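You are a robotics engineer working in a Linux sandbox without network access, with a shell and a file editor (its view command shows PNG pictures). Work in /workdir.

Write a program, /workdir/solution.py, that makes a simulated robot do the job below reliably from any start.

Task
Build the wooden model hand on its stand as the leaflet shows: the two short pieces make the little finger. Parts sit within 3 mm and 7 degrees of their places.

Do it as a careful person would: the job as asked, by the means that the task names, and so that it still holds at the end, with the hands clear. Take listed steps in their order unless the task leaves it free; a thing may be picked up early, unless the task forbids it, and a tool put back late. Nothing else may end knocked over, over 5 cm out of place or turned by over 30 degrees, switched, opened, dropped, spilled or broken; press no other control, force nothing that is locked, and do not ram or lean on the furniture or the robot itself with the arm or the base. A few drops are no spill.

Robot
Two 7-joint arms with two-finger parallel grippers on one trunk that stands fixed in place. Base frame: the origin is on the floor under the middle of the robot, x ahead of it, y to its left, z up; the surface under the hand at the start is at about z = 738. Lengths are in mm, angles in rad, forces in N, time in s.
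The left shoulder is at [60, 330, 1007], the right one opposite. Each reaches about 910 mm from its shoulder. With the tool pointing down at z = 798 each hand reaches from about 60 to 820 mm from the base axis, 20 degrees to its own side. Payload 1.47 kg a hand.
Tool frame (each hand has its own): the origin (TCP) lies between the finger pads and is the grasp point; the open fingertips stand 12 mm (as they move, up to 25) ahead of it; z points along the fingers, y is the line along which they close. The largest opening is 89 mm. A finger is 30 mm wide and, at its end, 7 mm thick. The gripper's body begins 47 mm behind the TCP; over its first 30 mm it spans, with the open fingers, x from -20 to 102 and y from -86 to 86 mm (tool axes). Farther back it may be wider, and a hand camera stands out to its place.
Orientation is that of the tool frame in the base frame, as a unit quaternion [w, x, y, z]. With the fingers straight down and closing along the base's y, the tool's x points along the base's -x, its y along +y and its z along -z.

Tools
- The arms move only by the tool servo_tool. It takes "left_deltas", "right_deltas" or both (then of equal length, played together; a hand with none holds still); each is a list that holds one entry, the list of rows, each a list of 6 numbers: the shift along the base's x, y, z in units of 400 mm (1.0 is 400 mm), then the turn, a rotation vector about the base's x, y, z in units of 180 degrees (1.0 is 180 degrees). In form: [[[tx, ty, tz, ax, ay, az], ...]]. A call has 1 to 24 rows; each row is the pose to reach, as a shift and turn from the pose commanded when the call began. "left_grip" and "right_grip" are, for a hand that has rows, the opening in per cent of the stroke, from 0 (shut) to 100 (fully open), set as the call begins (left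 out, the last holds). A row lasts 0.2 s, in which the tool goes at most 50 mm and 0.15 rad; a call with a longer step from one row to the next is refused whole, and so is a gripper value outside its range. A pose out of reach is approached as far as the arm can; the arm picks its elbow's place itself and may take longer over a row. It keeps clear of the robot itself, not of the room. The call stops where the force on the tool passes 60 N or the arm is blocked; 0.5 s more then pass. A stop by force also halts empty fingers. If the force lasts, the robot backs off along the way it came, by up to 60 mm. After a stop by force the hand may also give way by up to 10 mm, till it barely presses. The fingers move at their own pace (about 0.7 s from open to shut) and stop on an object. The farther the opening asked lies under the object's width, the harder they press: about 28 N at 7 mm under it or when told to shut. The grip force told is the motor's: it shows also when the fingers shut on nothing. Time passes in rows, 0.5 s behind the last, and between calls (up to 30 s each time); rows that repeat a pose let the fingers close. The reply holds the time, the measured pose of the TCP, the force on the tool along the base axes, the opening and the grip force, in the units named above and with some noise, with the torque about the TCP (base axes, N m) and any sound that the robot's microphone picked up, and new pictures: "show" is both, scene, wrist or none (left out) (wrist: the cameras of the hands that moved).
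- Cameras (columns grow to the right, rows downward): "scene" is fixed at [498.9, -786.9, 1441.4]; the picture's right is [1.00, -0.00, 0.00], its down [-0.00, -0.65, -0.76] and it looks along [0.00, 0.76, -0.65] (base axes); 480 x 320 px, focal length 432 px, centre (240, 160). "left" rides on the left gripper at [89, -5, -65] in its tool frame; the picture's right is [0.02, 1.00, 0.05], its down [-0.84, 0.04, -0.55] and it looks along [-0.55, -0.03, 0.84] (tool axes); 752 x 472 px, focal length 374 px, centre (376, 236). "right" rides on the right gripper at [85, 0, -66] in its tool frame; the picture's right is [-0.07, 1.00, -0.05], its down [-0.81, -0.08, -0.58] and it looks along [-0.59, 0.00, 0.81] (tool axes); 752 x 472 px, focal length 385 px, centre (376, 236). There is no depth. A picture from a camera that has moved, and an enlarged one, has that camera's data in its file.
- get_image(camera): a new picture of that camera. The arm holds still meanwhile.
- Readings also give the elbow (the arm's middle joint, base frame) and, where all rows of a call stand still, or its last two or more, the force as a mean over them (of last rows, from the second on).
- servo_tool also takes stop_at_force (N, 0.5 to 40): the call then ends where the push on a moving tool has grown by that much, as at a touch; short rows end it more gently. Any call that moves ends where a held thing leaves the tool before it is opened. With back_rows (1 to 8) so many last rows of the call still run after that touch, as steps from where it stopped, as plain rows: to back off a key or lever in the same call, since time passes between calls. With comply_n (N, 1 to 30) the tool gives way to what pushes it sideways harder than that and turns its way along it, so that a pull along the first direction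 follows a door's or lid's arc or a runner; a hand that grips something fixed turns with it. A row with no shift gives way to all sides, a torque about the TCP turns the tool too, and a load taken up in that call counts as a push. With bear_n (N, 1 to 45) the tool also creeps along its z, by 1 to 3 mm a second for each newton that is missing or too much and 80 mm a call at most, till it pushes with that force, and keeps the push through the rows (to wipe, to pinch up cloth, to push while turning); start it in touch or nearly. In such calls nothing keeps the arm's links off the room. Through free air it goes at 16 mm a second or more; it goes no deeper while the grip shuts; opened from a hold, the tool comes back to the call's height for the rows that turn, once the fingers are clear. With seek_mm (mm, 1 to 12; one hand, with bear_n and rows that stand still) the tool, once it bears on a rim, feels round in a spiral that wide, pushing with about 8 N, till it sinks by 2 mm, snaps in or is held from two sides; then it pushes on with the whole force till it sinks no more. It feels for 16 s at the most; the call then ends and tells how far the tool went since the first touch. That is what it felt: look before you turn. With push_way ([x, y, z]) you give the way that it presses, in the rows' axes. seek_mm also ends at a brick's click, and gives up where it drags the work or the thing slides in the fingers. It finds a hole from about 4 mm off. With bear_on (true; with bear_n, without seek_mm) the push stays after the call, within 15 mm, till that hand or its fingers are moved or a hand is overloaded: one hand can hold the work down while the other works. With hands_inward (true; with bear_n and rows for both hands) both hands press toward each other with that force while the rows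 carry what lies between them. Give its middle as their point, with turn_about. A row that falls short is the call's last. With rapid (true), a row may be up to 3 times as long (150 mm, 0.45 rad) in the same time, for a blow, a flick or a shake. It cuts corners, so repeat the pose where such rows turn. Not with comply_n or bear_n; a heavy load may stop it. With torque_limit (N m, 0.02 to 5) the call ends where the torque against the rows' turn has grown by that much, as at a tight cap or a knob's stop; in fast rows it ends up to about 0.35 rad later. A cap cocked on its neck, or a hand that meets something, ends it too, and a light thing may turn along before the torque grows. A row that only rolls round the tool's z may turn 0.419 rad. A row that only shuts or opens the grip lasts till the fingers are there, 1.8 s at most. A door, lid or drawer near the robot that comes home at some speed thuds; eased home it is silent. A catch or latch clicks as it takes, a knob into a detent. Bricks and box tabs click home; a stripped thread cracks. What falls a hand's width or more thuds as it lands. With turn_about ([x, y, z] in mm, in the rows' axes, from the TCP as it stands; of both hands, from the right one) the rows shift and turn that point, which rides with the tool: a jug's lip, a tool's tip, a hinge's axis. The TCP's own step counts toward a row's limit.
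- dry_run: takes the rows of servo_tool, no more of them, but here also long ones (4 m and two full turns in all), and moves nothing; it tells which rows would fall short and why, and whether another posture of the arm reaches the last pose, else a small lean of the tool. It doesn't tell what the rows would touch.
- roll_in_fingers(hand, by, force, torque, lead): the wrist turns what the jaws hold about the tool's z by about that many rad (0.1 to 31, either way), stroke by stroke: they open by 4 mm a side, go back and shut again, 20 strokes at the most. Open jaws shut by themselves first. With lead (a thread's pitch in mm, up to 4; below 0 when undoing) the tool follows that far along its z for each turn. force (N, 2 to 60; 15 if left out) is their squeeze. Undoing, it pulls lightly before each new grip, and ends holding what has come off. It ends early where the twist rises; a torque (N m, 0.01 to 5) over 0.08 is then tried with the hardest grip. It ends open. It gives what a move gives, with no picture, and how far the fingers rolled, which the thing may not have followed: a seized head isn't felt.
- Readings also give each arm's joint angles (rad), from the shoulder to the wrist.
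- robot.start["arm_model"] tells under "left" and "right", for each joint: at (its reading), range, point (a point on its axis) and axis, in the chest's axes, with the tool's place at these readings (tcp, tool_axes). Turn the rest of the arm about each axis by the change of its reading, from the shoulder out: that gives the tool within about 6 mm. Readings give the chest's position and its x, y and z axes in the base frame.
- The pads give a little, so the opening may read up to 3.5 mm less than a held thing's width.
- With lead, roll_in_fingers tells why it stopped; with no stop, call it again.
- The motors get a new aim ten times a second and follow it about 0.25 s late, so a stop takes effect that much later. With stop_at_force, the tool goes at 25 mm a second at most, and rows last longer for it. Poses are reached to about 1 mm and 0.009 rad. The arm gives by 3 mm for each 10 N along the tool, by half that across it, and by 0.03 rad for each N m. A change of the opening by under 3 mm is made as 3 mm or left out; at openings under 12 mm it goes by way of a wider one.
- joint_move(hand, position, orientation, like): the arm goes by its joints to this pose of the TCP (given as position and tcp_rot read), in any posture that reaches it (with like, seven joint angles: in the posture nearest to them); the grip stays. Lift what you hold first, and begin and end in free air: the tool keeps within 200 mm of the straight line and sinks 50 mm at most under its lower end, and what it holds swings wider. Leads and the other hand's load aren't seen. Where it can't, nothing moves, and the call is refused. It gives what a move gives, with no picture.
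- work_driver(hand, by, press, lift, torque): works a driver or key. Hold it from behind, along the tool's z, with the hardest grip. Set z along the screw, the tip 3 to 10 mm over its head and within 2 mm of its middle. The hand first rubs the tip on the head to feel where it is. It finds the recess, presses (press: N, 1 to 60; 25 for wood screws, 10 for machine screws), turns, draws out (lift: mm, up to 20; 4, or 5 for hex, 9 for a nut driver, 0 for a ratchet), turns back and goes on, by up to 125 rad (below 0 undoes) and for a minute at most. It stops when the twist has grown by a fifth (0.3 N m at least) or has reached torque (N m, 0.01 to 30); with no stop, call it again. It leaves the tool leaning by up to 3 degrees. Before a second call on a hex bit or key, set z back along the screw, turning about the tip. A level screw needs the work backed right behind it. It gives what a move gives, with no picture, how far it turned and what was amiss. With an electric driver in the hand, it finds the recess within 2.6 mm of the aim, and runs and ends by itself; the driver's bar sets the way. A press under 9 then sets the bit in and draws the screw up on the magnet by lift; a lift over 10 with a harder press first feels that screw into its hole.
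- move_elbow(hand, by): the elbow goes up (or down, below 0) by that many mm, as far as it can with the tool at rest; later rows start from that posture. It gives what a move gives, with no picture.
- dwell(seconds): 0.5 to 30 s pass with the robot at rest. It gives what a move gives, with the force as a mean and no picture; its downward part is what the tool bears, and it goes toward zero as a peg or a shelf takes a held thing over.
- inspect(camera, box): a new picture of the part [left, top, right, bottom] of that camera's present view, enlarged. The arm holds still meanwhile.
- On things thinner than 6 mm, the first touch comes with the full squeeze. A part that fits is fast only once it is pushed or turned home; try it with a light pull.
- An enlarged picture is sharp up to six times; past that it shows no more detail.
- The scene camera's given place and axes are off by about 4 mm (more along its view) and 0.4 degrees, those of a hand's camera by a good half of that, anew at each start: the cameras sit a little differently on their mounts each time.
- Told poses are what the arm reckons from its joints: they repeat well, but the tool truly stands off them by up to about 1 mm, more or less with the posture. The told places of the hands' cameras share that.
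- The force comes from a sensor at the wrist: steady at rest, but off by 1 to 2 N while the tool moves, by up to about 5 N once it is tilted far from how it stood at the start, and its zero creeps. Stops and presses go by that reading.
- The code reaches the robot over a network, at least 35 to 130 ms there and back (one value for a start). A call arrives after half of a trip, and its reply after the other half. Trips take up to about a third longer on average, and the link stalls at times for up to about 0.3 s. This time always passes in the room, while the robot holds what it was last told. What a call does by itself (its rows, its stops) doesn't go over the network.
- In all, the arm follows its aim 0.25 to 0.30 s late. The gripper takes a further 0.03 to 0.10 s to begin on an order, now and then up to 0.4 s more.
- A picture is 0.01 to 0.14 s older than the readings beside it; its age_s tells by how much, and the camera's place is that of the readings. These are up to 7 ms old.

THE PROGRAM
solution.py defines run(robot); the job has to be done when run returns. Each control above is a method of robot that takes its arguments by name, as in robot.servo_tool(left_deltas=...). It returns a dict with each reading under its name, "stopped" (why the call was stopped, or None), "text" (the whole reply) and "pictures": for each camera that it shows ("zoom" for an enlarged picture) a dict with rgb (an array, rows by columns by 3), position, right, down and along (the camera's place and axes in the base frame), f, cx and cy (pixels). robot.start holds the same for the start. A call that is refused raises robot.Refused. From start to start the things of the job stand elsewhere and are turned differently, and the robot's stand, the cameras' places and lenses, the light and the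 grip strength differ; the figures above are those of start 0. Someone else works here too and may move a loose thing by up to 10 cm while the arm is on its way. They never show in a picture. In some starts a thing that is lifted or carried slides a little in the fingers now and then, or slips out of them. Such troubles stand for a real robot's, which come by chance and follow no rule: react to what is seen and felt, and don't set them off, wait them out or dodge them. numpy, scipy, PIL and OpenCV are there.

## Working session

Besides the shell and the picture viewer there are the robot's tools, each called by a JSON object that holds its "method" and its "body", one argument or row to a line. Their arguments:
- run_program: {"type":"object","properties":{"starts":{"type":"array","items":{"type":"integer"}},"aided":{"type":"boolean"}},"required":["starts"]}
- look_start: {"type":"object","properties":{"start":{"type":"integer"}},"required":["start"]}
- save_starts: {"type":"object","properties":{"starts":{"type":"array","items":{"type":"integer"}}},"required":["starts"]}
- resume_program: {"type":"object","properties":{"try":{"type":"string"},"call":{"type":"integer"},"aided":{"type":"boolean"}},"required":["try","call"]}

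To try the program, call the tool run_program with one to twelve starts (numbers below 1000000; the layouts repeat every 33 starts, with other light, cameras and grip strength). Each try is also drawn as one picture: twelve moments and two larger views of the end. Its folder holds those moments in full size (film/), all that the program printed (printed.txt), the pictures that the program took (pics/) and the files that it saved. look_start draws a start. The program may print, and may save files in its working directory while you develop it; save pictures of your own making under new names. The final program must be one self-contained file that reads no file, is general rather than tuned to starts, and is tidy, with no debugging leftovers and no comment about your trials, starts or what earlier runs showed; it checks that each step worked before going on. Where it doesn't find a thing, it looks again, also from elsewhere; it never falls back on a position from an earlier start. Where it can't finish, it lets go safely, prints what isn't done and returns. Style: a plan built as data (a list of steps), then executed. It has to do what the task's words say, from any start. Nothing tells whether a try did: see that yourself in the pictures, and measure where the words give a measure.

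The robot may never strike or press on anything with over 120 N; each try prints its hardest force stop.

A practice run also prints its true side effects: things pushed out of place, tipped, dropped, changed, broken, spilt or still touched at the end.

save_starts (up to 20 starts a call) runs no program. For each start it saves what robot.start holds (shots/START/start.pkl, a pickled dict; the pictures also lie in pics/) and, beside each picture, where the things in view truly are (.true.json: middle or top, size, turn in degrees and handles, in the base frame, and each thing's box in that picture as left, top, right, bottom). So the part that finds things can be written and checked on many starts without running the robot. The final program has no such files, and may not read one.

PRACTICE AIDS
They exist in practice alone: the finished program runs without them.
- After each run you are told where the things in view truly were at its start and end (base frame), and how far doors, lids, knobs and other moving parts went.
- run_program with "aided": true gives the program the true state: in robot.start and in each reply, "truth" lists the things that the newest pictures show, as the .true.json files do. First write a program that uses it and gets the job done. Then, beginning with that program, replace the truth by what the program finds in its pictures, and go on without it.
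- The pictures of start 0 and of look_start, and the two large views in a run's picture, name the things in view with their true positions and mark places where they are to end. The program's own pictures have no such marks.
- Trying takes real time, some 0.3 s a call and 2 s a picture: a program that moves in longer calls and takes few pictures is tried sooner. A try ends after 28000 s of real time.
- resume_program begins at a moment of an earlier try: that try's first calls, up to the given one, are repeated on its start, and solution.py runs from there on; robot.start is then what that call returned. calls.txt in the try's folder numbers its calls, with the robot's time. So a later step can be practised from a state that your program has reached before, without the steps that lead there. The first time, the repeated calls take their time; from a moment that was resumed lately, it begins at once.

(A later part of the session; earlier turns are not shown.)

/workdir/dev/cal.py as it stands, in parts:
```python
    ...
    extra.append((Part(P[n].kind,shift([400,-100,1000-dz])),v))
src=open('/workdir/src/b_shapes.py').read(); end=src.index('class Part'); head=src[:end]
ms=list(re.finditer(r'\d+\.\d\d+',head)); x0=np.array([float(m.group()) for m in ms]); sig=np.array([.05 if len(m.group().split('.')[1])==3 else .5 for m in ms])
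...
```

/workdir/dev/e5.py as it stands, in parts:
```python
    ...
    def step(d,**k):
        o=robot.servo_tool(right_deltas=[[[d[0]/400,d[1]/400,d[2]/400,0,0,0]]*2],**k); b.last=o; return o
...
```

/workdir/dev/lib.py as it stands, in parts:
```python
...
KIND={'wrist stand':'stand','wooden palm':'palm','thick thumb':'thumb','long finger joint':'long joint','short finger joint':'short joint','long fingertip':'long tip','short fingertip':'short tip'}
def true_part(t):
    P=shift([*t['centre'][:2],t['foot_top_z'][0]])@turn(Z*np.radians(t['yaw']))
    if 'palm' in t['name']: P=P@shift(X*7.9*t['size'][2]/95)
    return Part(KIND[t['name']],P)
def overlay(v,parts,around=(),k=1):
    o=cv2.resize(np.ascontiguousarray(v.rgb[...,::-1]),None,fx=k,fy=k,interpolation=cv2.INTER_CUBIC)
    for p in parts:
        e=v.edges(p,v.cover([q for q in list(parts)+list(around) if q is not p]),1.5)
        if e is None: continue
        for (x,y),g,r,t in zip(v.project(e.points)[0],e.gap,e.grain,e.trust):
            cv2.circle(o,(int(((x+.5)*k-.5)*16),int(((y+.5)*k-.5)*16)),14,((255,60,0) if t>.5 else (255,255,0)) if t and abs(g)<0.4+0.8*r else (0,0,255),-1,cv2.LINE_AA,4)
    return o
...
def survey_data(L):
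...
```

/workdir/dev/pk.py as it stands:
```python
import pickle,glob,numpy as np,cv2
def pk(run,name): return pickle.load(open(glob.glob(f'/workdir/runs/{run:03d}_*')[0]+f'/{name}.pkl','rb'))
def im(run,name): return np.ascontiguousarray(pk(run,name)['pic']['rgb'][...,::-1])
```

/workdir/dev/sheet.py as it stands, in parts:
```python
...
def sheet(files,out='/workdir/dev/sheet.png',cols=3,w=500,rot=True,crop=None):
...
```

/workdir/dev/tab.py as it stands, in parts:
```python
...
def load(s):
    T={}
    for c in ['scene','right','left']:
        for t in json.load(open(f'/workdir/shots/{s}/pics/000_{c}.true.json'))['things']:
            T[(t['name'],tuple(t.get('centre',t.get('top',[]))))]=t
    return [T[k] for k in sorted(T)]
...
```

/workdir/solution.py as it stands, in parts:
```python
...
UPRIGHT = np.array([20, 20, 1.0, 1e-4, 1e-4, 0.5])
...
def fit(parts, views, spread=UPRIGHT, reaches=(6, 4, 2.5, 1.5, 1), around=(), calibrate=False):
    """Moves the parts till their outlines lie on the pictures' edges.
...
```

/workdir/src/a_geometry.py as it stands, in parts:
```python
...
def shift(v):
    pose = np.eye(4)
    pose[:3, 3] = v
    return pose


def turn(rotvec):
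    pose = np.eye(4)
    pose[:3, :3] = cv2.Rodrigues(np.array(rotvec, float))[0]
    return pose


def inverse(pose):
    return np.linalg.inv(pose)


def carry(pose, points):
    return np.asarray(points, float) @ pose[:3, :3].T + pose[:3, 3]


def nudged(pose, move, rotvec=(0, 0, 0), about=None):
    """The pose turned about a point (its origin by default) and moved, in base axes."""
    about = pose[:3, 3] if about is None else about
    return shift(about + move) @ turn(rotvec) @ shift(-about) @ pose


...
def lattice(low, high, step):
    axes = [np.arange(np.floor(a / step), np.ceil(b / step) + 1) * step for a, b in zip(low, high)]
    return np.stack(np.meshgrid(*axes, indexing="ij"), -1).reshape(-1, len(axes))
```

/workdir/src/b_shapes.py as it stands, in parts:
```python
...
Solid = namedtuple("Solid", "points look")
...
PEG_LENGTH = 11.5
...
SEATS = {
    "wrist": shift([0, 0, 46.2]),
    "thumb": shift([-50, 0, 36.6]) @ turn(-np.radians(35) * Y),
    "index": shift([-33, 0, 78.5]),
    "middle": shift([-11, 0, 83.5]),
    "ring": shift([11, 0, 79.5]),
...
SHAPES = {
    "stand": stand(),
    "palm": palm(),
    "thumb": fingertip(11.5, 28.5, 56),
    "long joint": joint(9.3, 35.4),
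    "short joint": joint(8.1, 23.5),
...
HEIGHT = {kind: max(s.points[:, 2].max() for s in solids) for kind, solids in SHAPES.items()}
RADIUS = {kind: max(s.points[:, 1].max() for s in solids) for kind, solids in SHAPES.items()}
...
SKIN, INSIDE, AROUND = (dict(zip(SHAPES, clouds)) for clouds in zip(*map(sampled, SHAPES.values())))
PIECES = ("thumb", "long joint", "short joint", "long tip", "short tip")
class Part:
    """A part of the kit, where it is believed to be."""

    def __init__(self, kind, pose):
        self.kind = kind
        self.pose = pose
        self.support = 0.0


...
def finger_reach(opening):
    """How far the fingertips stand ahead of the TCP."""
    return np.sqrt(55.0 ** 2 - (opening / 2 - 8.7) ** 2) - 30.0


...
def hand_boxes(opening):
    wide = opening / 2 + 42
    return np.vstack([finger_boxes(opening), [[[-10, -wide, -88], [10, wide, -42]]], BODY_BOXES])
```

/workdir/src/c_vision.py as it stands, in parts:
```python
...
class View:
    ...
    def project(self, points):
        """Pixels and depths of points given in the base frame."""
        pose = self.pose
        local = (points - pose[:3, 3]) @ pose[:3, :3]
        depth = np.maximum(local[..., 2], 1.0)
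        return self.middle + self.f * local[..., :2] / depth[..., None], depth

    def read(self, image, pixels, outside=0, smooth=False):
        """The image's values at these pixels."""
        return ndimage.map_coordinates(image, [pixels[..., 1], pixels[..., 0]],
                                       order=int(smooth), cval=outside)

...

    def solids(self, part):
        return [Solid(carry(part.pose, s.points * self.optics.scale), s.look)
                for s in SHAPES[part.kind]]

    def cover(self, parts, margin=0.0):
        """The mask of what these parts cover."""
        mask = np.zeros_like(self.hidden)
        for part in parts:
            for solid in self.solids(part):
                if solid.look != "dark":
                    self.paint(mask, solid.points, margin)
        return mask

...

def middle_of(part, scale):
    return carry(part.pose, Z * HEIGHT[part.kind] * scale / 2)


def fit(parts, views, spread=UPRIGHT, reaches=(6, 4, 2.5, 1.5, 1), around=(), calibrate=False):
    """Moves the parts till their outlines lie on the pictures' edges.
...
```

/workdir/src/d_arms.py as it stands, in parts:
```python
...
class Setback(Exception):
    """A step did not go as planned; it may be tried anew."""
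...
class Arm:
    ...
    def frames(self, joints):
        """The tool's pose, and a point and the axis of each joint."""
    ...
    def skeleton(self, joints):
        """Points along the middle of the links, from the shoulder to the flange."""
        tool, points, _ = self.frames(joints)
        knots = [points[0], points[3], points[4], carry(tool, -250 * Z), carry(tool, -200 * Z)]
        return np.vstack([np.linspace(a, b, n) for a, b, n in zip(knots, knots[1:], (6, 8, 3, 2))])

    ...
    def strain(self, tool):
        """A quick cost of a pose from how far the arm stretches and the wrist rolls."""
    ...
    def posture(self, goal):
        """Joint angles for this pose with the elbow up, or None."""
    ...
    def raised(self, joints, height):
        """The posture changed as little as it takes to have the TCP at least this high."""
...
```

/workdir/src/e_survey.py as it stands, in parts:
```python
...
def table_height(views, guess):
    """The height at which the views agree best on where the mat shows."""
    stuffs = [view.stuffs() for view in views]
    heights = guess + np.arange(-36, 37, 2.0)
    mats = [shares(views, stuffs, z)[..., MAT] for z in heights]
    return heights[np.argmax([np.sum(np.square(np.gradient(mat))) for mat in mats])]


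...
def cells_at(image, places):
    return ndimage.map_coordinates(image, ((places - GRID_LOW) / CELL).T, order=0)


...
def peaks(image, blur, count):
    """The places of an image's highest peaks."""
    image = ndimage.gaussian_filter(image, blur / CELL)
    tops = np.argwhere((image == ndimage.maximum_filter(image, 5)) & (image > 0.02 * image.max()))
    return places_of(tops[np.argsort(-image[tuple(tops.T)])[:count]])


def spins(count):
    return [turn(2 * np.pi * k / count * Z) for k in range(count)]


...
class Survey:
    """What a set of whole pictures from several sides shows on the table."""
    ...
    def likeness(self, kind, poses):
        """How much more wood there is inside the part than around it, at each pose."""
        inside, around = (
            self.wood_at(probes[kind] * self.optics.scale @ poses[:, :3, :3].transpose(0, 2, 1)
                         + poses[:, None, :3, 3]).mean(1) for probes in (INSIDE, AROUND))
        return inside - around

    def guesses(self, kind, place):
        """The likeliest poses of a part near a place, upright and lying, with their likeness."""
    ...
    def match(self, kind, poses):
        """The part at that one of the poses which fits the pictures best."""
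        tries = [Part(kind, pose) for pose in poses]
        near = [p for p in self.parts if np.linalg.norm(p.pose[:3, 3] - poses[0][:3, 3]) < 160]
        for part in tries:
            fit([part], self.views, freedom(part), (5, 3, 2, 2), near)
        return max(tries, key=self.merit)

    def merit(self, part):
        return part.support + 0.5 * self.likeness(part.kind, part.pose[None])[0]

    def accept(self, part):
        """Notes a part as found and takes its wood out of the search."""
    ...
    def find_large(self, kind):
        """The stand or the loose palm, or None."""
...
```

```bash
cd /workdir && cat dev/lib.py dev/t2.py dev/e6.py; ls runs | tail -50
```

```text
import glob,sys,time
sys.path.insert(0,'/workdir/dev')
for f in sorted(glob.glob('/workdir/src/[a-y]_*.py')): exec(compile(open(f).read(),f,'exec'))
from pk import *; from sheet import sheet; from tab import load
np.set_printoptions(precision=2,suppress=True,linewidth=170)
KIND={'wrist stand':'stand','wooden palm':'palm','thick thumb':'thumb','long finger joint':'long joint','short finger joint':'short joint','long fingertip':'long tip','short fingertip':'short tip'}
def true_part(t):
    P=shift([*t['centre'][:2],t['foot_top_z'][0]])@turn(Z*np.radians(t['yaw']))
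    if 'palm' in t['name']: P=P@shift(X*7.9*t['size'][2]/95)
    return Part(KIND[t['name']],P)
def overlay(v,parts,around=(),k=1):
    o=cv2.resize(np.ascontiguousarray(v.rgb[...,::-1]),None,fx=k,fy=k,interpolation=cv2.INTER_CUBIC)
    for p in parts:
        e=v.edges(p,v.cover([q for q in list(parts)+list(around) if q is not p]),1.5)
        if e is None: continue
        for (x,y),g,r,t in zip(v.project(e.points)[0],e.gap,e.grain,e.trust):
            cv2.circle(o,(int(((x+.5)*k-.5)*16),int(((y+.5)*k-.5)*16)),14,((255,60,0) if t>.5 else (255,255,0)) if t and abs(g)<0.4+0.8*r else (0,0,255),-1,cv2.LINE_AA,4)
    return o
class _R: pass
def survey_data(L):
    S=pickle.load(open(glob.glob(f'/workdir/runs/01[1-4]_start{132+L}/survey.pkl')[0],'rb'))
    r=_R(); r.start={**S[0][2],'pictures':{n:p for n,p,_ in S[:3]}}
    link=Link(r); arms={n:Arm(link,n) for n in('left','right')}; op=Optics(); views=[]; T={}
    for n,p,rd in S:
        link.readings=rd; op.balance(n,p['rgb']); v=View(p,n,op)
        for a in arms.values():
            for h,m in a.hulls(): v.paint(v.hidden,h,m)
        views.append(v)
        for t in rd.get('truth') or []:
            if 'centre' in t: T[(t['name'],round(t['centre'][0]/15),round(t['centre'][1]/15))]=t
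    U=[]
    for t in T.values():
        if not any(u['name']==t['name'] and np.linalg.norm(np.subtract(u['centre'],t['centre']))<12 for u in U): U.append(t)
    return views,U,arms
import os; os.environ['OMP_NUM_THREADS']=os.environ['OPENBLAS_NUM_THREADS']='1'
exec(open('/workdir/dev/lib.py').read()); cv2.setNumThreads(1)
W=['thumb','short joint','short tip']+['long joint','long tip']*3
for L in map(int,sys.argv[1:]):
    views,T,arms=survey_data(L); hv=[v for v in views if v.camera!='scene']; op=hv[0].optics
    tp=[t for t in T if t['name'] in KIND]; t0=time.time()
    z=table_height(hv,738); S=Survey(hv,z)
    st=S.find_large('stand')
    if not st: print('L',L,'NO STAND'); continue
    S.accept(st); pa=S.find_large('palm')
    if not pa: print('L',L,'NO PALM'); continue
    s0=(st.support,pa.support)
    fit([st,pa],hv,[20,20,6,1e-4,1e-4,.5],(7,6,5,4,3,3,2,2),calibrate=True)
    tr={KIND[t['name']]:t for t in tp}
    S=Survey(hv,st.pose[2,3]); S.accept(st); S.accept(pa); S.find_pieces(W)
    o=[];ms=[];mg=[];er=[]
    dist=lambda p,t:np.linalg.norm(middle_of(p,op.scale)[:2]-t['centre'][:2])
    for t in tp:
        if KIND[t['name']] not in W: continue
        p=min(S.parts,key=lambda p:dist(p,t)); e=np.linalg.norm(middle_of(p,op.scale)-t['centre'])
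        al=sorted([(round(m,2).item(),q.kind) for m,q in S.tries if dist(q,t)<14],reverse=True)
        if e>5 or p.kind!=KIND[t['name']]: o.append((t['name'],t['centre'],p.kind,round(e),al[:3]))
        else: ms.append(al[0][0]); er.append(e); mg.append(al[0][0]-max([0]+[m for m,k in al if k!=p.kind]))
    ph=max([0]+[m for m,q in S.tries if min(dist(q,t) for t in tp)>14])
    print('L%2d ds %+.3f sup %.2f %.2f'%(L,op.scale-tr['palm']['size'][0]/102.3,*s0),[round(np.linalg.norm(p.pose[:3,3]-true_part(tr[p.kind]).pose[:3,3]),1).item() for p in (st,pa)],'min %.2f margin %.2f phantom %.2f err %.1f t %d'%(min(ms),min(mg),ph,max(er),time.time()-t0),*o,flush=True)
import pickle
def lookout(arm, eye, target):
    for out in (0, 30, 60, 90, -30, -60, -100):
        away = unit((eye - arm.shoulder) * [1, 1, 0])
        joints = arm.posture(arm.aimed(eye + out * away, target))
        if joints is not None:
            return joints
def poses(robot, arms):
    p=camera_pose(robot.start['pictures']['scene']); e,a=p[:3,3],p[:3,2]
    c=e+a*(860-e[2])/a[2]; c=np.array([np.clip(c[0]+40,520,620),np.clip(c[1],-200,330),740])
    park={n:lookout(a,np.array([430,30+470*a.side,1180]),c) for n,a in arms.items()}
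    ring={n:[] for n in arms}
    for dx,dy in ((-130,200),(130,200),(150,0),(-150,0),(-130,-200),(130,-200)):
        eye=c+[dx,dy,440]; n='left' if eye[1]>0 else 'right'
        ring[n].append(lookout(arms[n],eye,c+[0.45*dx+20,0.45*dy,0]))
    return park,ring
def run(robot):
    link=Link(robot); arms={n:Arm(link,n) for n in('left','right')}; op=Optics(); out=[]
    strip=lambda r:{k:v for k,v in r.items() if k!='pictures'}
    for n,p in robot.start['pictures'].items(): out.append((n,p,strip(link.readings)))
    park,ring=poses(robot,arms)
    for a in arms.values():
        a.slide(nudged(a.pose,Z*max(0,1085-a.pose[2,3])),40); a.set_opening(14)
    def go(a,q):
        q0=a.joints; low=lambda u,v:min(a.frames(u+(v-u)*t)[0][2,3] for t in np.linspace(0,1,20))
        vias=[a.raised(q0+(q-q0)*t,1110) for t in (.25,.5,.75)]+[q]
        while vias:
            k=max([0]+[i for i,v in enumerate(vias) if low(a.joints,v)>1055])
            lo=low(a.joints,vias[k]); a.swing(vias[k]); print(a.name,k,a.pose[:3,3].round(),round(lo),(a.joints-vias[k]).round(2),link.readings['time']); vias=vias[k+1:]
    def shot(n):
        r=link.call('get_image',camera=n); out.append((n,r['pictures'][n],{**strip(link.readings),'truth':r.get('truth')}))
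    for n,a in arms.items(): go(a,park[n])
    for n in ('left','right','scene'): shot(n)
    for n,a in arms.items():
        for q in ring[n]: go(a,q); shot(n)
        if ring[n]: go(a,park[n])
    pickle.dump(out,open('survey.pkl','wb'))
    print('\n'*3000)
003_start1
004_start0
005_start0
006_start0
007_start0
008_start0
009_start9
010_start4
010_start9
011_start132
011_start133
011_start134
012_start135
012_start136
012_start137
012_start138
012_start139
012_start140
012_start141
012_start142
012_start143
012_start144
013_start145
013_start146
013_start147
013_start148
013_start149
013_start150
013_start151
013_start152
013_start153
013_start154
014_start155
014_start156
014_start157
014_start158
014_start159
014_start160
014_start161
014_start162
014_start163
014_start164
```

View /workdir/start0/pics/000_scene.png

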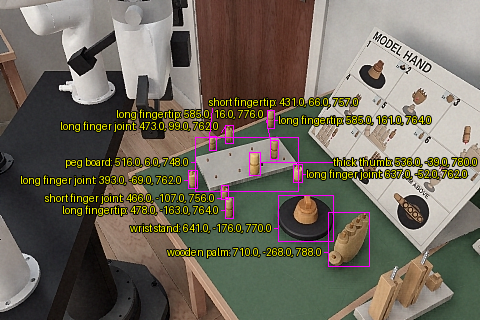

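```bash
cd /workdir && cat dev/sheet.py dev/tab.py dev/pk.py; cat dev/e5.py; python3 - <<'E'
exec(open('/workdir/dev/lib.py').read())
views,T,arms=survey_data(0)
for t in T: print(t)
E
```

```text
import cv2,numpy as np,sys
def sheet(files,out='/workdir/dev/sheet.png',cols=3,w=500,rot=True,crop=None):
    ims=[]
    for f in files:
        im=cv2.imread(f) if isinstance(f,str) else f
        if crop: im=im[crop[1]:crop[3],crop[0]:crop[2]]
        if rot: im=im[::-1,::-1]
        im=cv2.resize(im,(w,int(round(im.shape[0]*w/im.shape[1]))),interpolation=cv2.INTER_AREA if im.shape[1]>w else cv2.INTER_CUBIC); ims.append(im)
    h=max(i.shape[0] for i in ims)
    ims=[cv2.copyMakeBorder(i,0,h-i.shape[0],0,0,cv2.BORDER_CONSTANT) for i in ims]
    while len(ims)%cols: ims.append(ims[0]*0)
    cv2.imwrite(out,np.vstack([np.hstack(ims[i:i+cols]) for i in range(0,len(ims),cols)]))
if __name__=='__main__':
    sheet(sys.argv[3:],cols=int(sys.argv[1]),w=int(sys.argv[2]))
import json,glob,os,pickle,numpy as np
def load(s):
    T={}
    for c in ['scene','right','left']:
        for t in json.load(open(f'/workdir/shots/{s}/pics/000_{c}.true.json'))['things']:
            T[(t['name'],tuple(t.get('centre',t.get('top',[]))))]=t
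    return [T[k] for k in sorted(T)]
if __name__=='__main__':
  for s in sorted(map(int,os.listdir('shots'))):
    T=load(s)
    d=pickle.load(open(f'shots/{s}/start.pkl','rb'))
    print('---',s,len(T),d['left_position'],d['left_tcp_rot'],d['right_position'],d['right_tcp_rot'],d['pictures']['scene']['position'],d['chest position'])
    for t in T:
        print('  ',t['name'],t.get('centre'),t.get('size'),t.get('yaw'),t.get('tilt'),t.get('foot_top_z'),{a:b for a,b in t.items() if a not in('name','centre','size','yaw','tilt','foot_top_z','box')} or '')
import pickle,glob,numpy as np,cv2
def pk(run,name): return pickle.load(open(glob.glob(f'/workdir/runs/{run:03d}_*')[0]+f'/{name}.pkl','rb'))
def im(run,name): return np.ascontiguousarray(pk(run,name)['pic']['rgb'][...,::-1])
def run(robot):
    b=Bot(robot); s=1.063; z0=737.6
    import io,contextlib
    def go(*a,**k):
        with contextlib.redirect_stdout(io.StringIO()): return b.goto('right',*a,**k)
    def step(d,**k):
        o=robot.servo_tool(right_deltas=[[[d[0]/400,d[1]/400,d[2]/400,0,0,0]]*2],**k); b.last=o; return o
    def probe(goal,fmax):
        out=[]; n=0
        while n<18:
            o=step([0,0,-2]); n+=1; d=np.round(np.array(o['right_position'])-goal,1)
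            out.append(f"{d[2]}:{o['right_ft_force'][2]}"+''.join(' '+l for l in o['text'].split('\n') if 'sound' in l or 'heard' in l or 'click' in l))
            if o['right_ft_force'][2]>fmax: break
        print(' '.join(out),'| end',d,o['right_ft_force'],o['right_moment'])
    jm(b,'right',[500,-200,1000.],tool(0.2),[0.3,0,0,1.7,0,1.5,0])
    jm(b,'left',[330,350,1050],tool(-0.2),[0,0,0,1.7,0,1.5,0])
    jm(b,'right',[500,-200,745.],tool(0.2),[0.3,0,0,1.7,0,1.5,0])
    go([500,-200,1000.])
    c=np.array([714.8,-262.8,z0+64]); R=tool(np.radians(45.7),0.15)
    go(c+[0,0,80],R,grip=60); go(c+[0,0,10]); go(c); go(c,grip=0); go(c+[0,0,100],step=15)
    g=np.array([640.7,-176,z0+64+46.2*s]); R=tool(np.radians(91.7),0.15)
    go(g+[0,0,50],R); go(g+[0,0,30],R); go(g+[0,0,20]); probe(g,25)
    for i in range(7): o=step([0,0,2]); print('pull',round(o['right_position'][2]-g[2],1),o['right_ft_force'])
    probe(g,15); step([0,0,4]); step([0,0,0],right_grip=60); go(g+[0,0,80])
    c=np.array([392.6,-69.3,z0+37]); go(c+[0,0,140],tool(0.6),grip=45); go(c+[0,0,10]); go(c); go(c,grip=0); go(c+[0,0,200])
    g=np.array([640.7,-176,z0+37+(46.2+78.5)*s])+Rz(np.radians(91.7))@[-33*s,0,0]; R=tool(np.radians(91.7))
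    go(g+[0,0,50],R)
    for off in ([3,0],[2.2,0],[1.5,0],[0,-2.2],[0,-1.5],[0,2.2],[0,1.5],[-1.5,0],[0,0]):
        go(g+[*off,24],R); go(g+[*off,16]); print(off); probe(g,8 if any(off) else 25)
        if not any(off):
            for i in range(6): o=step([0,0,2]); print('pull',round(o['right_position'][2]-g[2],1),o['right_ft_force'])
            probe(g,15); step([0,0,4]); step([0,0,0],right_grip=35)
        go(b.pose('right')[0]+[0,0,25],step=8)
    go(g+[0,0,90])
    print('\n'*3000)
{'name': 'wrist stand', 'centre': [641.0, -176.0, 770.0], 'size': [117.0, 117.0, 66.0], 'yaw': 92.0, 'tilt': 0, 'foot_top_z': [737.0, 803.0]}
{'name': 'wooden palm', 'centre': [710.0, -268.0, 788.0], 'size': [109.0, 35.0, 101.0], 'yaw': 46.0, 'tilt': 0, 'foot_top_z': [738.0, 838.0]}
{'name': 'long finger joint', 'centre': [393.0, -69.0, 762.0], 'size': [20.0, 20.0, 50.0], 'yaw': -94.0, 'tilt': 0, 'foot_top_z': [738.0, 787.0]}
{'name': 'long fingertip', 'centre': [478.0, -163.0, 764.0], 'size': [18.0, 18.0, 52.0], 'yaw': -6.0, 'tilt': 0, 'foot_top_z': [738.0, 790.0]}
{'name': 'long finger joint', 'centre': [473.0, 99.0, 762.0], 'size': [20.0, 20.0, 50.0], 'yaw': 154.0, 'tilt': 0, 'foot_top_z': [738.0, 787.0]}
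{'name': 'long fingertip', 'centre': [585.0, 161.0, 764.0], 'size': [18.0, 18.0, 52.0], 'yaw': 152.0, 'tilt': 0, 'foot_top_z': [738.0, 790.0]}
{'name': 'long finger joint', 'centre': [637.0, -52.0, 762.0], 'size': [20.0, 20.0, 50.0], 'yaw': 53.0, 'tilt': 0, 'foot_top_z': [738.0, 787.0]}
{'name': 'long fingertip', 'centre': [585.0, 16.0, 776.0], 'size': [18.0, 18.0, 52.0], 'yaw': -32.0, 'tilt': 0, 'foot_top_z': [750.0, 802.0]}
{'name': 'short finger joint', 'centre': [466.0, -107.0, 756.0], 'size': [17.0, 17.0, 37.0], 'yaw': 127.0, 'tilt': 0, 'foot_top_z': [738.0, 775.0]}
{'name': 'short fingertip', 'centre': [431.0, 66.0, 757.0], 'size': [16.0, 16.0, 38.0], 'yaw': -150.0, 'tilt': 0, 'foot_top_z': [738.0, 776.0]}
{'name': 'thick thumb', 'centre': [536.0, -39.0, 780.0], 'size': [24.0, 24.0, 60.0], 'yaw': 70.0, 'tilt': 0, 'foot_top_z': [750.0, 810.0]}
{'name': 'peg board', 'centre': [516.0, 6.0, 748.0], 'size': [117.0, 224.0, 20.0], 'yaw': -69.0, 'tilt': 0, 'foot_top_z': [737.0, 758.0]}
{'name': 'grooved post', 'centre': [736.0, -408.0, 820.0], 'size': [24.0, 24.0, 155.0], 'yaw': -64.0, 'tilt': 0, 'foot_top_z': [742.0, 897.0]}
{'name': 'grooved post', 'centre': [792.0, -380.0, 820.0], 'size': [24.0, 24.0, 155.0], 'yaw': -64.0, 'tilt': 0, 'foot_top_z': [742.0, 897.0]}
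{'name': 'peep sight', 'centre': [702.0, -547.0, 760.0], 'size': [26.0, 17.0, 46.0], 'yaw': 22.0, 'tilt': 0, 'foot_top_z': [737.0, 783.0]}
{'name': 'post holder', 'centre': [792.0, -380.0, 748.0], 'size': [56.0, 176.0, 21.0], 'yaw': -64.0, 'tilt': 0, 'foot_top_z': [737.0, 758.0]}
{'name': 'door lever', 'centre': [693.0, 612.0, 1018.0], 'handles': [[611.0, 595.0, 1020.0]], 'moves': 'turns', 'axis': [-0.83, -0.56, 0.0], 'pivot': [698.0, 569.0, 1018.0], 'now': -0.0, 'shut_open': [0.0, 40.0]}
{'name': 'door', 'centre': [533.0, 853.0, 996.0], 'handles': [[617.0, 582.0, 976.0]], 'moves': 'turns', 'axis': [0.0, 0.0, -1.0], 'pivot': [295.0, 1165.0, 998.0], 'now': 0.0, 'shut_open': [0.0, 100.0]}
{'name': 'leaflet', 'centre': [862.0, -29.0, 874.0], 'size': [431.0, 198.0, 272.0], 'yaw': -66.0, 'tilt': 0, 'foot_top_z': [737.0, 1010.0]}
{'name': 'sight stem', 'centre': [848.0, -353.0, 769.0], 'size': [18.0, 18.0, 53.0], 'yaw': -64.0, 'tilt': 0, 'foot_top_z': [742.0, 795.0]}
```

```bash
cd /workdir && python3 - <<'E'
import re
p='src/b_shapes.py'; s=open(p).read()
s=s.replace('''    """A part of the kit, where it is believed to be."""

    def __init__(self, kind, pose):
        self.kind = kind
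        self.pose = pose
        self.support = 0.0
''','''    """A part of the kit where it is believed to be, with the pieces that are built onto it."""

    def __init__(self, kind, pose, built=()):
        self.kind = kind
        self.pose = pose
        self.built = list(built)
        self.support = 0.0

    def members(self):
        return [(self.kind, np.eye(4))] + [(step.kind, step.seat) for step in self.built]

    def solids(self, scale):
        return [Solid(carry(self.pose, scale * carry(seat, solid.points)), solid.look)
                for kind, seat in self.members() for solid in SHAPES[kind]]

    def points(self, clouds, scale):
        return np.vstack([carry(self.pose, scale * carry(seat, clouds[kind]))
                          for kind, seat in self.members()])

    def middle(self, scale):
        return carry(self.pose, HEIGHT[self.kind] * scale / 2 * Z)

    def seat(self, step, scale):
        """The pose in which the step's part sits on this one."""
        return self.pose @ shift((scale - 1) * step.seat[:3, 3]) @ step.seat


# ---------------------------------------------------------------- the plan

Step = namedtuple("Step", "name kind seat")

PLAN = [
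    Step("palm", "palm", SEATS["wrist"]),
    Step("thumb", "thumb", SEATS["thumb"]),
    Step("index finger's joint", "long joint", SEATS["index"]),
    Step("middle finger's joint", "long joint", SEATS["middle"]),
    Step("ring finger's joint", "long joint", SEATS["ring"]),
    Step("little finger's joint", "short joint", SEATS["little"]),
    Step("index finger's tip", "long tip", SEATS["index"] @ SEATS["long joint"]),
    Step("middle finger's tip", "long tip", SEATS["middle"] @ SEATS["long joint"]),
    Step("ring finger's tip", "long tip", SEATS["ring"] @ SEATS["long joint"]),
    Step("little finger's tip", "short tip", SEATS["little"] @ SEATS["short joint"]),
]
''')
open(p,'w').write(s)
p='src/c_vision.py'; s=open(p).read()
s=s.replace('''    def solids(self, part):
        return [Solid(carry(part.pose, s.points * self.optics.scale), s.look)
                for s in SHAPES[part.kind]]

''','').replace('self.solids(part)','part.solids(self.optics.scale)')
s=s.replace('''def middle_of(part, scale):
    return carry(part.pose, Z * HEIGHT[part.kind] * scale / 2)


''','')
s=re.sub(r'middle_of\((\w+), ',r'\1.middle(',s)
open(p,'w').write(s)
for p in ('src/e_survey.py','dev/t2.py'):
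    s=open(p).read(); s=re.sub(r'middle_of\((\w+), ?',r'\1.middle(',s); open(p,'w').write(s)
E
cat > src/f_planning.py <<'E'
# ------------------------------------------------ grips, reaches and routes

HAND_MARGINS = np.array([0, 0, 0, 0, 2, 2, 2, 2, 6, 6, 8, 8, 10, 10, 10])
ARM_RADIUS = 65.0
AMPLE = 16.0
SPARE = 11.0
BACK_OFF = 80.0
LIFT = 42.0

# A grip's tool pose is in the part's frame. A reach is a tool pose in the base frame,
# with the postures from which the empty hand and the loaded hand get there.
Grip = namedtuple("Grip", "cost tool width")
Place = namedtuple("Place", "cost pose up")
Reach = namedtuple("Reach", "cost place tool empty loaded")
Move = namedtuple("Move", "cost arm part grip take give")


def padded(points, radius):
    return np.c_[points, np.full(len(points), radius)]


class Room:
    """What an arm has to keep clear of: the table, and points with a radius each."""

    def __init__(self, table, clouds):
        cloud = np.float32(np.vstack(clouds))
        self.table, self.points, self.radii = table, cloud[:, :3].T.copy(), cloud[:, 3].copy()

    def gap(self, pose, groups):
        """The least distance, up to AMPLE, from groups of boxes with margins that ride on a pose."""
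        local = np.float32(pose[:3, :3].T) @ (self.points - np.float32(pose[:3, 3:]))
        least = AMPLE
        for boxes, margins in groups:
            lowest = pose[2, 3] + (boxes * pose[2, :3]).min(1).sum(1)
            low, high = np.float32(boxes).transpose(1, 0, 2)[..., None]
            outside = np.maximum(low.min(0) - local, local - high.max(0)).max(0)
            near = outside < self.radii + AMPLE + np.max(margins)
            over = np.maximum(low - local[:, near], local[:, near] - high)
            gaps = np.linalg.norm(np.maximum(over, 0), axis=1) + np.minimum(over.max(1), 0)
            gaps = (gaps - self.radii[near]).min(1, initial=np.inf)
            least = min(least, np.min(np.minimum(gaps, lowest - self.table) - margins))
        return least

    def hand_gap(self, tool, opening):
        boxes = hand_boxes(opening)
        return self.gap(tool, [(boxes[:4], HAND_MARGINS[:4]), (boxes[4:], HAND_MARGINS[4:])])

    def arm_gap(self, arm, joints):
        bones = np.float32(arm.skeleton(joints)[3:])
        high = self.points[2] + self.radii > bones[:, 2].min() - ARM_RADIUS - AMPLE
        gaps = np.linalg.norm(self.points[:, high] - bones[..., None], axis=1) - self.radii[high]
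        return gaps.min(initial=bones[:, 2].min() - self.table) - ARM_RADIUS

    def reach(self, arm, grip, place, least):
        """How the arm gets to a part at this place and away again, or None."""
        tool = place.pose @ grip.tool
        backed = [tool @ shift(-d * Z) for d in np.linspace(0, BACK_OFF, 4)]
        lifted = [nudged(tool, d * place.up) for d in np.linspace(0, LIFT, 3)]
        gap = AMPLE
        for poses, opening in ((backed, grip.width + SPARE), (lifted, grip.width - 1.2)):
            for pose in poses:
                gap = min(gap, self.hand_gap(pose, opening))
                if gap < least:
                    return None
        postures = []
        for pose in (lifted[-1], backed[-1], tool):
            postures.append(arm.posture(pose))
            if postures[-1] is None or self.arm_gap(arm, postures[-1]) < 5:
                return None
        if np.ptp(postures, axis=0)[:6].max() > 0.8:
            return None
        return Reach(place.cost + arm.strain(tool) + max(0, 3 / gap - 0.4), place, tool, postures[1], postures[0])

    def best_reach(self, arm, grip, ranked, least, bound=np.inf):
        best = None
        for cost, place in ranked:
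            if cost >= bound:
                break
            reach = self.reach(arm, grip, place, least)
            if reach and reach.cost < bound:
                best, bound = reach, reach.cost - 0.1
        return best

    def route(self, arm, goal, load):
        """Postures that lead to the goal; load holds the corners of the held part's box."""
        def gap(joints):
            tool = arm.frames(joints)[0]
            gaps = [self.hand_gap(tool, arm.opening), self.arm_gap(arm, joints)]
            return min(gaps + [self.gap(tool @ arm.grip, [(load[None], 0)])] if arm.held else gaps)

        def free(a, b):
            shares = np.linspace(0, 1, int(np.linalg.norm((b - a) * LEVERS) / 20) + 3)[1:]
            for share in np.random.default_rng(0).permutation(shares):
                joints = a + share * (b - a)
                needed = min(there - 1.5 + 0.08 * np.linalg.norm((joints - end) * LEVERS) for end, there in ends)
                sunk = min(arm.frames(a)[0][2, 3], arm.frames(b)[0][2, 3]) - arm.frames(joints)[0][2, 3]
                if sunk > 35 or gap(joints) < min(needed, AMPLE - 1):
                    return False
            return True

        start = arm.joints
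        ends = [(start, gap(start)), (goal, gap(goal))]
        for height in (120, 190, 270, 350, 450):
            ahead = [arm.raised(start + share * (goal - start), self.table + height)
                     for share in np.linspace(0, 1, 5)] + [goal]
            path = [start]
            while ahead:
                index = next((i for i in reversed(range(len(ahead))) if free(path[-1], ahead[i])), None)
                if index is None:
                    break
                path, ahead = path + [ahead[index]], ahead[index + 1:]
            if not ahead:
                return path[1:]
        raise Setback(f"the {arm.name} arm has no free way")


LEVERS = np.array([600, 600, 450, 450, 280, 280, 110])


def pinches(width, low, high):
    """Grips on an upright stem that touch it between two heights."""
    tip = finger_reach(width)
    pad = lattice([-15, 0, -38], [15, 0, 0], 1) + tip * Z
    for pitch, overhang in itertools.product(np.radians([-20, 0, 20, 40, 60, 75, 90]),
                                             (4.5, 8, 11.5, 15, 18.5, 22)):
        tool = turn(-pitch * Y) @ turn(np.pi * X)
        across, _, heights = carry(tool, pad).T
        line = np.abs(across - across.max() + overhang) < 0.6
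        tool = shift([overhang - across.max(), 0, low - heights[line].min()]) @ tool
        length = min(np.ptp(heights[line]), high - low)
        x, _, z = carry(inverse(tool), (low + length / 2) * Z)
        inset = min(15 - abs(x), tip - z + 4)
        yield Grip(0.5 * pitch ** 2 + (max(0, 20 - length) / 9) ** 2 + (max(0, 13 - inset) / 7) ** 2, tool, width)


def grips_on(kind, scale):
    if kind in PIECES:
        top = HEIGHT[kind] - (PEG_LENGTH if "joint" in kind else 2) - 1
        return [grip for share in (0.27, 0.38)
                for grip in pinches(*scale * np.array([2 * RADIUS[kind], share * HEIGHT[kind], top]))]
    peg_foot = shift(scale * SEATS["middle"][:3, 3])
    grips = [Grip(cost, spin @ tool, width) for cost, tool, width in pinches(*scale * np.array([32, 37, 60]))
             for spin in spins(2)]
    grips += [Grip(cost + 3, peg_foot @ spin @ tool, width)
              for cost, tool, width in pinches(*scale * np.array([5.8, 2.5, 10.2])) for spin in spins(12)]
    itself = Room(-np.inf, [padded(scale * SKIN[kind], 0)])
    return [grip for grip in grips if itself.hand_gap(grip.tool, grip.width + SPARE) > 1.2]


def places(kind, pose, up, preference=0.0):
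    """The poses that a part cannot be told apart in; the pose itself is preferred by so much."""
    return [Place(preference * (1 - spin[0, 0]), pose @ spin, up) for spin in spins(24 if kind in PIECES else 1)]


def ranked(arm, grip, options):
    costs = [(place.cost + arm.strain(place.pose @ grip.tool), place) for place in options]
    return sorted(costs, key=lambda entry: entry[0])


def best_move(rooms, part, grips, goals, bound=np.inf):
    """The cheapest way for one hand to bring the part to one of the goals, or None."""
    starts = places(part.kind, part.pose, part.pose[:3, 2] if part.pose[2, 2] > 0.7 else Z)
    options = [(arm, grip, ranked(arm, grip, starts), ranked(arm, grip, goals)) for arm in rooms for grip in grips]
    best = None
    for arm, grip, takes, gives in sorted(options, key=lambda o: o[1].cost + o[2][0][0] + o[3][0][0]):
        if grip.cost + takes[0][0] + gives[0][0] >= bound:
            break
        take = rooms[arm].best_reach(arm, grip, takes, 1.8, bound - grip.cost - gives[0][0])
        give = take and rooms[arm].best_reach(arm, grip, gives, 0.8, bound - grip.cost - take.cost)
        if give:
            best = Move(grip.cost + take.cost + give.cost, arm, part, grip, take, give)
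            bound = best.cost - 0.1
    return best


E
cat > dev/t4.py <<'E'
# leaflet extents and clutter vs truth
import os; os.environ['OMP_NUM_THREADS']=os.environ['OPENBLAS_NUM_THREADS']='1'
exec(open('/workdir/dev/lib.py').read()); cv2.setNumThreads(1)
for L in map(int,sys.argv[1:]):
    views,T,arms=survey_data(L); hv=[v for v in views if v.camera!='scene']
    st=[t for t in T if t['name']=='wrist stand'][0]
    S=Survey(hv,st['foot_top_z'][0]); o=[]
    for t in T:
        if 'leaflet' in t['name']:
            l=min(S.leaflets,key=lambda l:np.linalg.norm(l.middle-t['centre'][:2])); d=np.array(t['centre'][:2])-l.middle
            o.append((t['size'],round(l.half),round(d@l.right),round(d@l.back)))
    print(L,len(S.leaflets),o,sorted({t['name'] for t in T if t['name'] not in KIND}-{'leaflet','peg board','grooved post','peep sight','post holder','sight stem','door','door lever'}))
E
python3 dev/t4.py $(seq 0 16) > /tmp/a & python3 dev/t4.py $(seq 17 32) > /tmp/b; wait; cat /tmp/a /tmp/b
```

```text
0 2 [([431.0, 198.0, 272.0], 226, 2, 98)] []
1 2 [([392.0, 180.0, 248.0], 207, 3, 90)] ['light switch rocker']
2 2 [([392.0, 180.0, 248.0], 206, -4, 88)] ['top rail']
3 1 [([442.0, 203.0, 279.0], 230, 0, 105)] ['light switch rocker']
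4 2 [([392.0, 180.0, 247.0], 205, 4, 92)] []
5 1 [([441.0, 202.0, 278.0], 224, 9, 99)] []
6 1 [([434.0, 199.0, 274.0], 230, -5, 99)] []
7 2 [([391.0, 179.0, 247.0], 208, -2, 92)] []
8 2 [([416.0, 191.0, 263.0], 221, -1, 96)] []
9 1 [([428.0, 196.0, 270.0], 222, 2, 97)] ['light switch rocker']
10 1 [([410.0, 188.0, 259.0], 216, -2, 95)] []
11 1 [([451.0, 207.0, 285.0], 238, -8, 103)] []
12 1 [([439.0, 201.0, 277.0], 369, -142, 100)] []
13 1 [([436.0, 200.0, 275.0], 345, -121, 98)] ['light switch rocker']
14 2 [([423.0, 194.0, 267.0], 221, -1, 95)] ['light switch rocker']
15 2 [([449.0, 206.0, 284.0], 233, -2, 102)] ['light switch rocker']
16 1 [([400.0, 183.0, 252.0], 208, 0, 92)] []
17 2 [([420.0, 193.0, 265.0], 219, 4, 93)] []
18 2 [([412.0, 189.0, 260.0], 217, -1, 93)] []
19 1 [([411.0, 189.0, 260.0], 215, -1, 93)] []
20 2 [([405.0, 186.0, 256.0], 217, -4, 91)] ['light switch rocker']
21 2 [([445.0, 204.0, 281.0], 236, -4, 97)] ['light switch rocker']
22 1 [([442.0, 203.0, 279.0], 232, -2, 98)] ['light switch rocker']
23 1 [([412.0, 189.0, 260.0], 206, 11, 93)] []
24 1 [([422.0, 193.0, 266.0], 225, -4, 95)] ['light switch rocker']
25 2 [([418.0, 192.0, 264.0], 223, -4, 93)] []
26 1 [([428.0, 196.0, 271.0], 224, -4, 96)] []
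27 2 [([426.0, 196.0, 269.0], 224, -3, 96)] ['light switch rocker']
28 1 [([442.0, 203.0, 279.0], 283, -54, 104)] []
29 1 [([405.0, 185.0, 256.0], 245, -37, 92)] []
30 2 [([410.0, 188.0, 259.0], 216, -1, 92)] ['light switch rocker']
31 1 [([400.0, 183.0, 252.0], 212, -4, 92)] []
32 2 [([402.0, 184.0, 254.0], 210, 0, 92)] []
```

```bash
cd /workdir && cat > /tmp/d1.py <<'E'
exec(open('/workdir/dev/lib.py').read())
ims=[]
for L in (3,31):
    views,T,arms=survey_data(L); hv=[v for v in views if v.camera!='scene']; op=hv[0].optics
    z=table_height(hv,738); S=Survey(hv,z); st=S.find_large('stand'); S.accept(st)
    t=[t for t in T if 'palm' in t['name']][0]; tp=true_part(t)
    print(L,z,t,S.likeness('palm',tp.pose[None]),cells_at(S.top,tp.pose[None,:2,3]),S.leaflets,st.pose[:3,3],[u['centre'] for u in T if 'stand' in u['name']])
    col=S.wood[...,2:16].mean(2); col=(col-ndimage.gaussian_filter(col,10))*S.top
    for pl in peaks(col,12,12): print(pl,S.guesses('palm',pl)[1])
    m=S.match('palm',[tp.pose]); print(m.support,S.merit(m))
    ims.append(np.uint8(255*np.dstack([S.top*.4,S.ground[...,MAT]*.5,S.wood[...,2:16].mean(2)])))
sheet(ims,cols=2,w=600)
for L in (0,9):
    views,T,arms=survey_data(L); hv=[v for v in views if v.camera!='scene']; op=hv[0].optics
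    z=table_height(hv,738); S=Survey(hv,z); st=S.find_large('stand'); S.accept(st); pa=S.find_large('palm')
    fit([st,pa],hv,[20,20,6,1e-4,1e-4,.5],(7,6,5,4,3,3,2,2),calibrate=True)
    S=Survey(hv,st.pose[2,3])
    for t in T:
        if t['name']=='long fingertip' and t['foot_top_z'][0]>S.table+6:
            print(L,S.table,t)
            for k in('long tip','short tip'):
                poses,l=S.guesses(k,np.array(t['centre'][:2])); print(k,l,[p[2,3] for p in poses])
                for p in poses: m=S.match(k,[p]); print('  ',m.pose[:3,3],m.support,S.merit(m))
E
python3 /tmp/d1.py
```

```text
3 736.0 {'name': 'wooden palm', 'centre': [816.0, -179.0, 782.0], 'size': [99.0, 32.0, 92.0], 'yaw': -96.0, 'tilt': 0, 'foot_top_z': [737.0, 828.0]} [0.16] [ True] [Leaflet(middle=array([780.05, 109.77]), back=array([0.76, 0.66]), right=array([ 0.66, -0.76]), half=np.float64(231.93310360602166))] [625.15 -79.8  734.64] [[626.0, -78.0, 767.0]]
[ 960. -160.] 0.26831263
[ 956. -388.] 0.37788767
[712.  12.] 0.24444288
[ 816. -144.] 0.21153316
[ 796. -328.] 0.18160436
[ 868. -444.] 0.20696941
[572. 124.] 0.14806813
[516.  44.] 0.14050198
[1012. -316.] 0.2524825
[ 960. -216.] 0.22325402
[552.   8.] 0.17866987
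[ 960. -284.] 0.177374
0.2940194969812567 0.367302565816992
31 740.0 {'name': 'wooden palm', 'centre': [858.0, 142.0, 788.0], 'size': [109.0, 35.0, 101.0], 'yaw': 53.0, 'tilt': 0, 'foot_top_z': [737.0, 839.0]} [0.52] [ True] [Leaflet(middle=array([746.96, 339.72]), back=array([0.49, 0.87]), right=array([ 0.87, -0.49]), half=np.float64(209.25644624241124))] [369.67 160.95 741.83] [[367.0, 166.0, 770.0]]
[848. 128.] 0.607252
[544. 328.] 0.29577893
[928.  52.] 0.2821448
[896.   4.] 0.3578321
[ 900. -124.] 0.2567958
[304. 228.] 0.4678816
[268. 168.] 0.3660435
[696. 252.] 0.18429413
[736. 196.] 0.15269965
[984. -76.] 0.3446118
[548.  84.] 0.15518133
[416. 388.] 0.4206942
0.4864587860035476 0.7676535324978409
0 737.1369588853753 {'name': 'long fingertip', 'centre': [585.0, 16.0, 776.0], 'size': [18.0, 18.0, 52.0], 'yaw': -32.0, 'tilt': 0, 'foot_top_z': [750.0, 802.0]}
long tip 0.9643993 [np.float64(737.1369588853753), np.float64(749.8563186088229)]
   [585.44  14.87 737.5 ] 0.458992621717531 0.8607366297818011
   [585.41  14.89 749.98] 0.677551605178012 1.1604079682361021
short tip 0.8912891 [np.float64(737.1369588853753), np.float64(749.8563183896497)]
   [585.81  15.27 739.54] 0.5106645743770902 0.8897550027294462
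   [585.15  14.96 750.03] 0.7997234703502558 1.2416722418270014
9 731.6423934457338 {'name': 'long fingertip', 'centre': [429.0, 485.0, 770.0], 'size': [18.0, 18.0, 50.0], 'yaw': 46.0, 'tilt': 0, 'foot_top_z': [744.0, 795.0]}
long tip 0.91534406 [np.float64(731.6423934457338), np.float64(743.9426751866558)]
   [429.41 484.35 732.33] 0.5147879186694692 0.9057692352359364
   [429.13 484.8  744.34] 0.6747887402912596 1.1407164901634672
short tip 0.89966553 [np.float64(731.6423934457338), np.float64(743.9426749821571)]
   [429.94 484.75 733.41] 0.5108119449559022 0.8994903466645051
   [429.23 484.96 744.55] 0.7619545601986973 1.2046717845582098
```

View /workdir/dev/sheet.png

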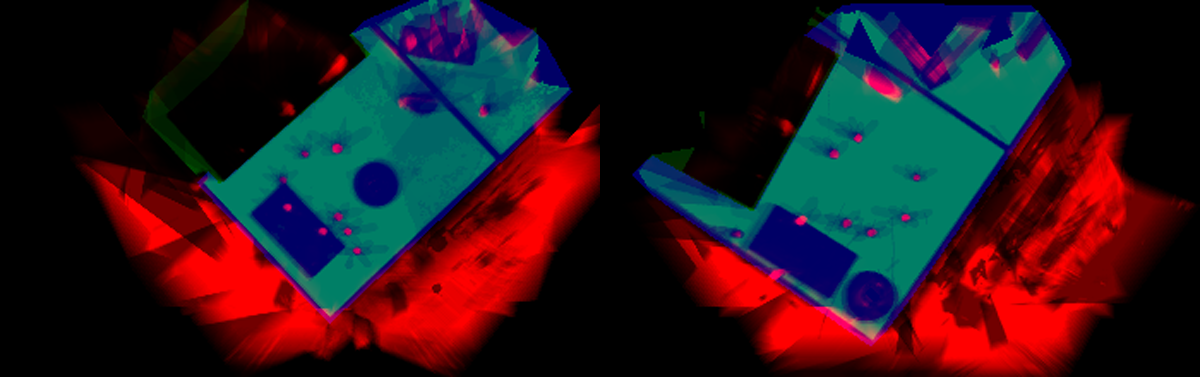

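```bash
cd /workdir && cat >> dev/lib.py <<'E'
def crops(views,parts,r=70,size=150,around=()):
    out=[]
    for v in views:
        px,d=v.project(parts[0].middle(v.optics.scale)); h=r*v.f/d; k=size/2/h
        if d<20 or k>8: out.append(np.zeros((size,size,3),np.uint8)); continue
        o=overlay(v,parts,around,k); hid=cv2.resize(v.hidden,o.shape[1::-1])>0; o[hid]=o[hid]//2+np.uint8([60,0,60])
        out.append(cv2.warpAffine(o,np.float32([[1,0,size/2-px[0]*k],[0,1,size/2-px[1]*k]]),(size,size)))
    return out
E
cat > /tmp/d1.py <<'E'
exec(open('/workdir/dev/lib.py').read())
ims=[]
for L,name,near in ((3,'wooden palm',None),(31,'wooden palm',None),(0,'long fingertip',585),(9,'long fingertip',429)):
    views,T,arms=survey_data(L); hv=[v for v in views if v.camera!='scene']; op=hv[0].optics
    op.scale=[t for t in T if 'palm' in t['name']][0]['size'][2]/95
    t=[t for t in T if t['name']==name and near in(None,t['centre'][0])][0]; tp=true_part(t)
    fit([tp],hv,UPRIGHT,(5,3,2,2))
    ims+=crops(hv,[tp],80 if near is None else 36,150)
sheet(ims,cols=10,w=150,rot=False)
E
python3 /tmp/d1.py
```

```text
(no output)
```

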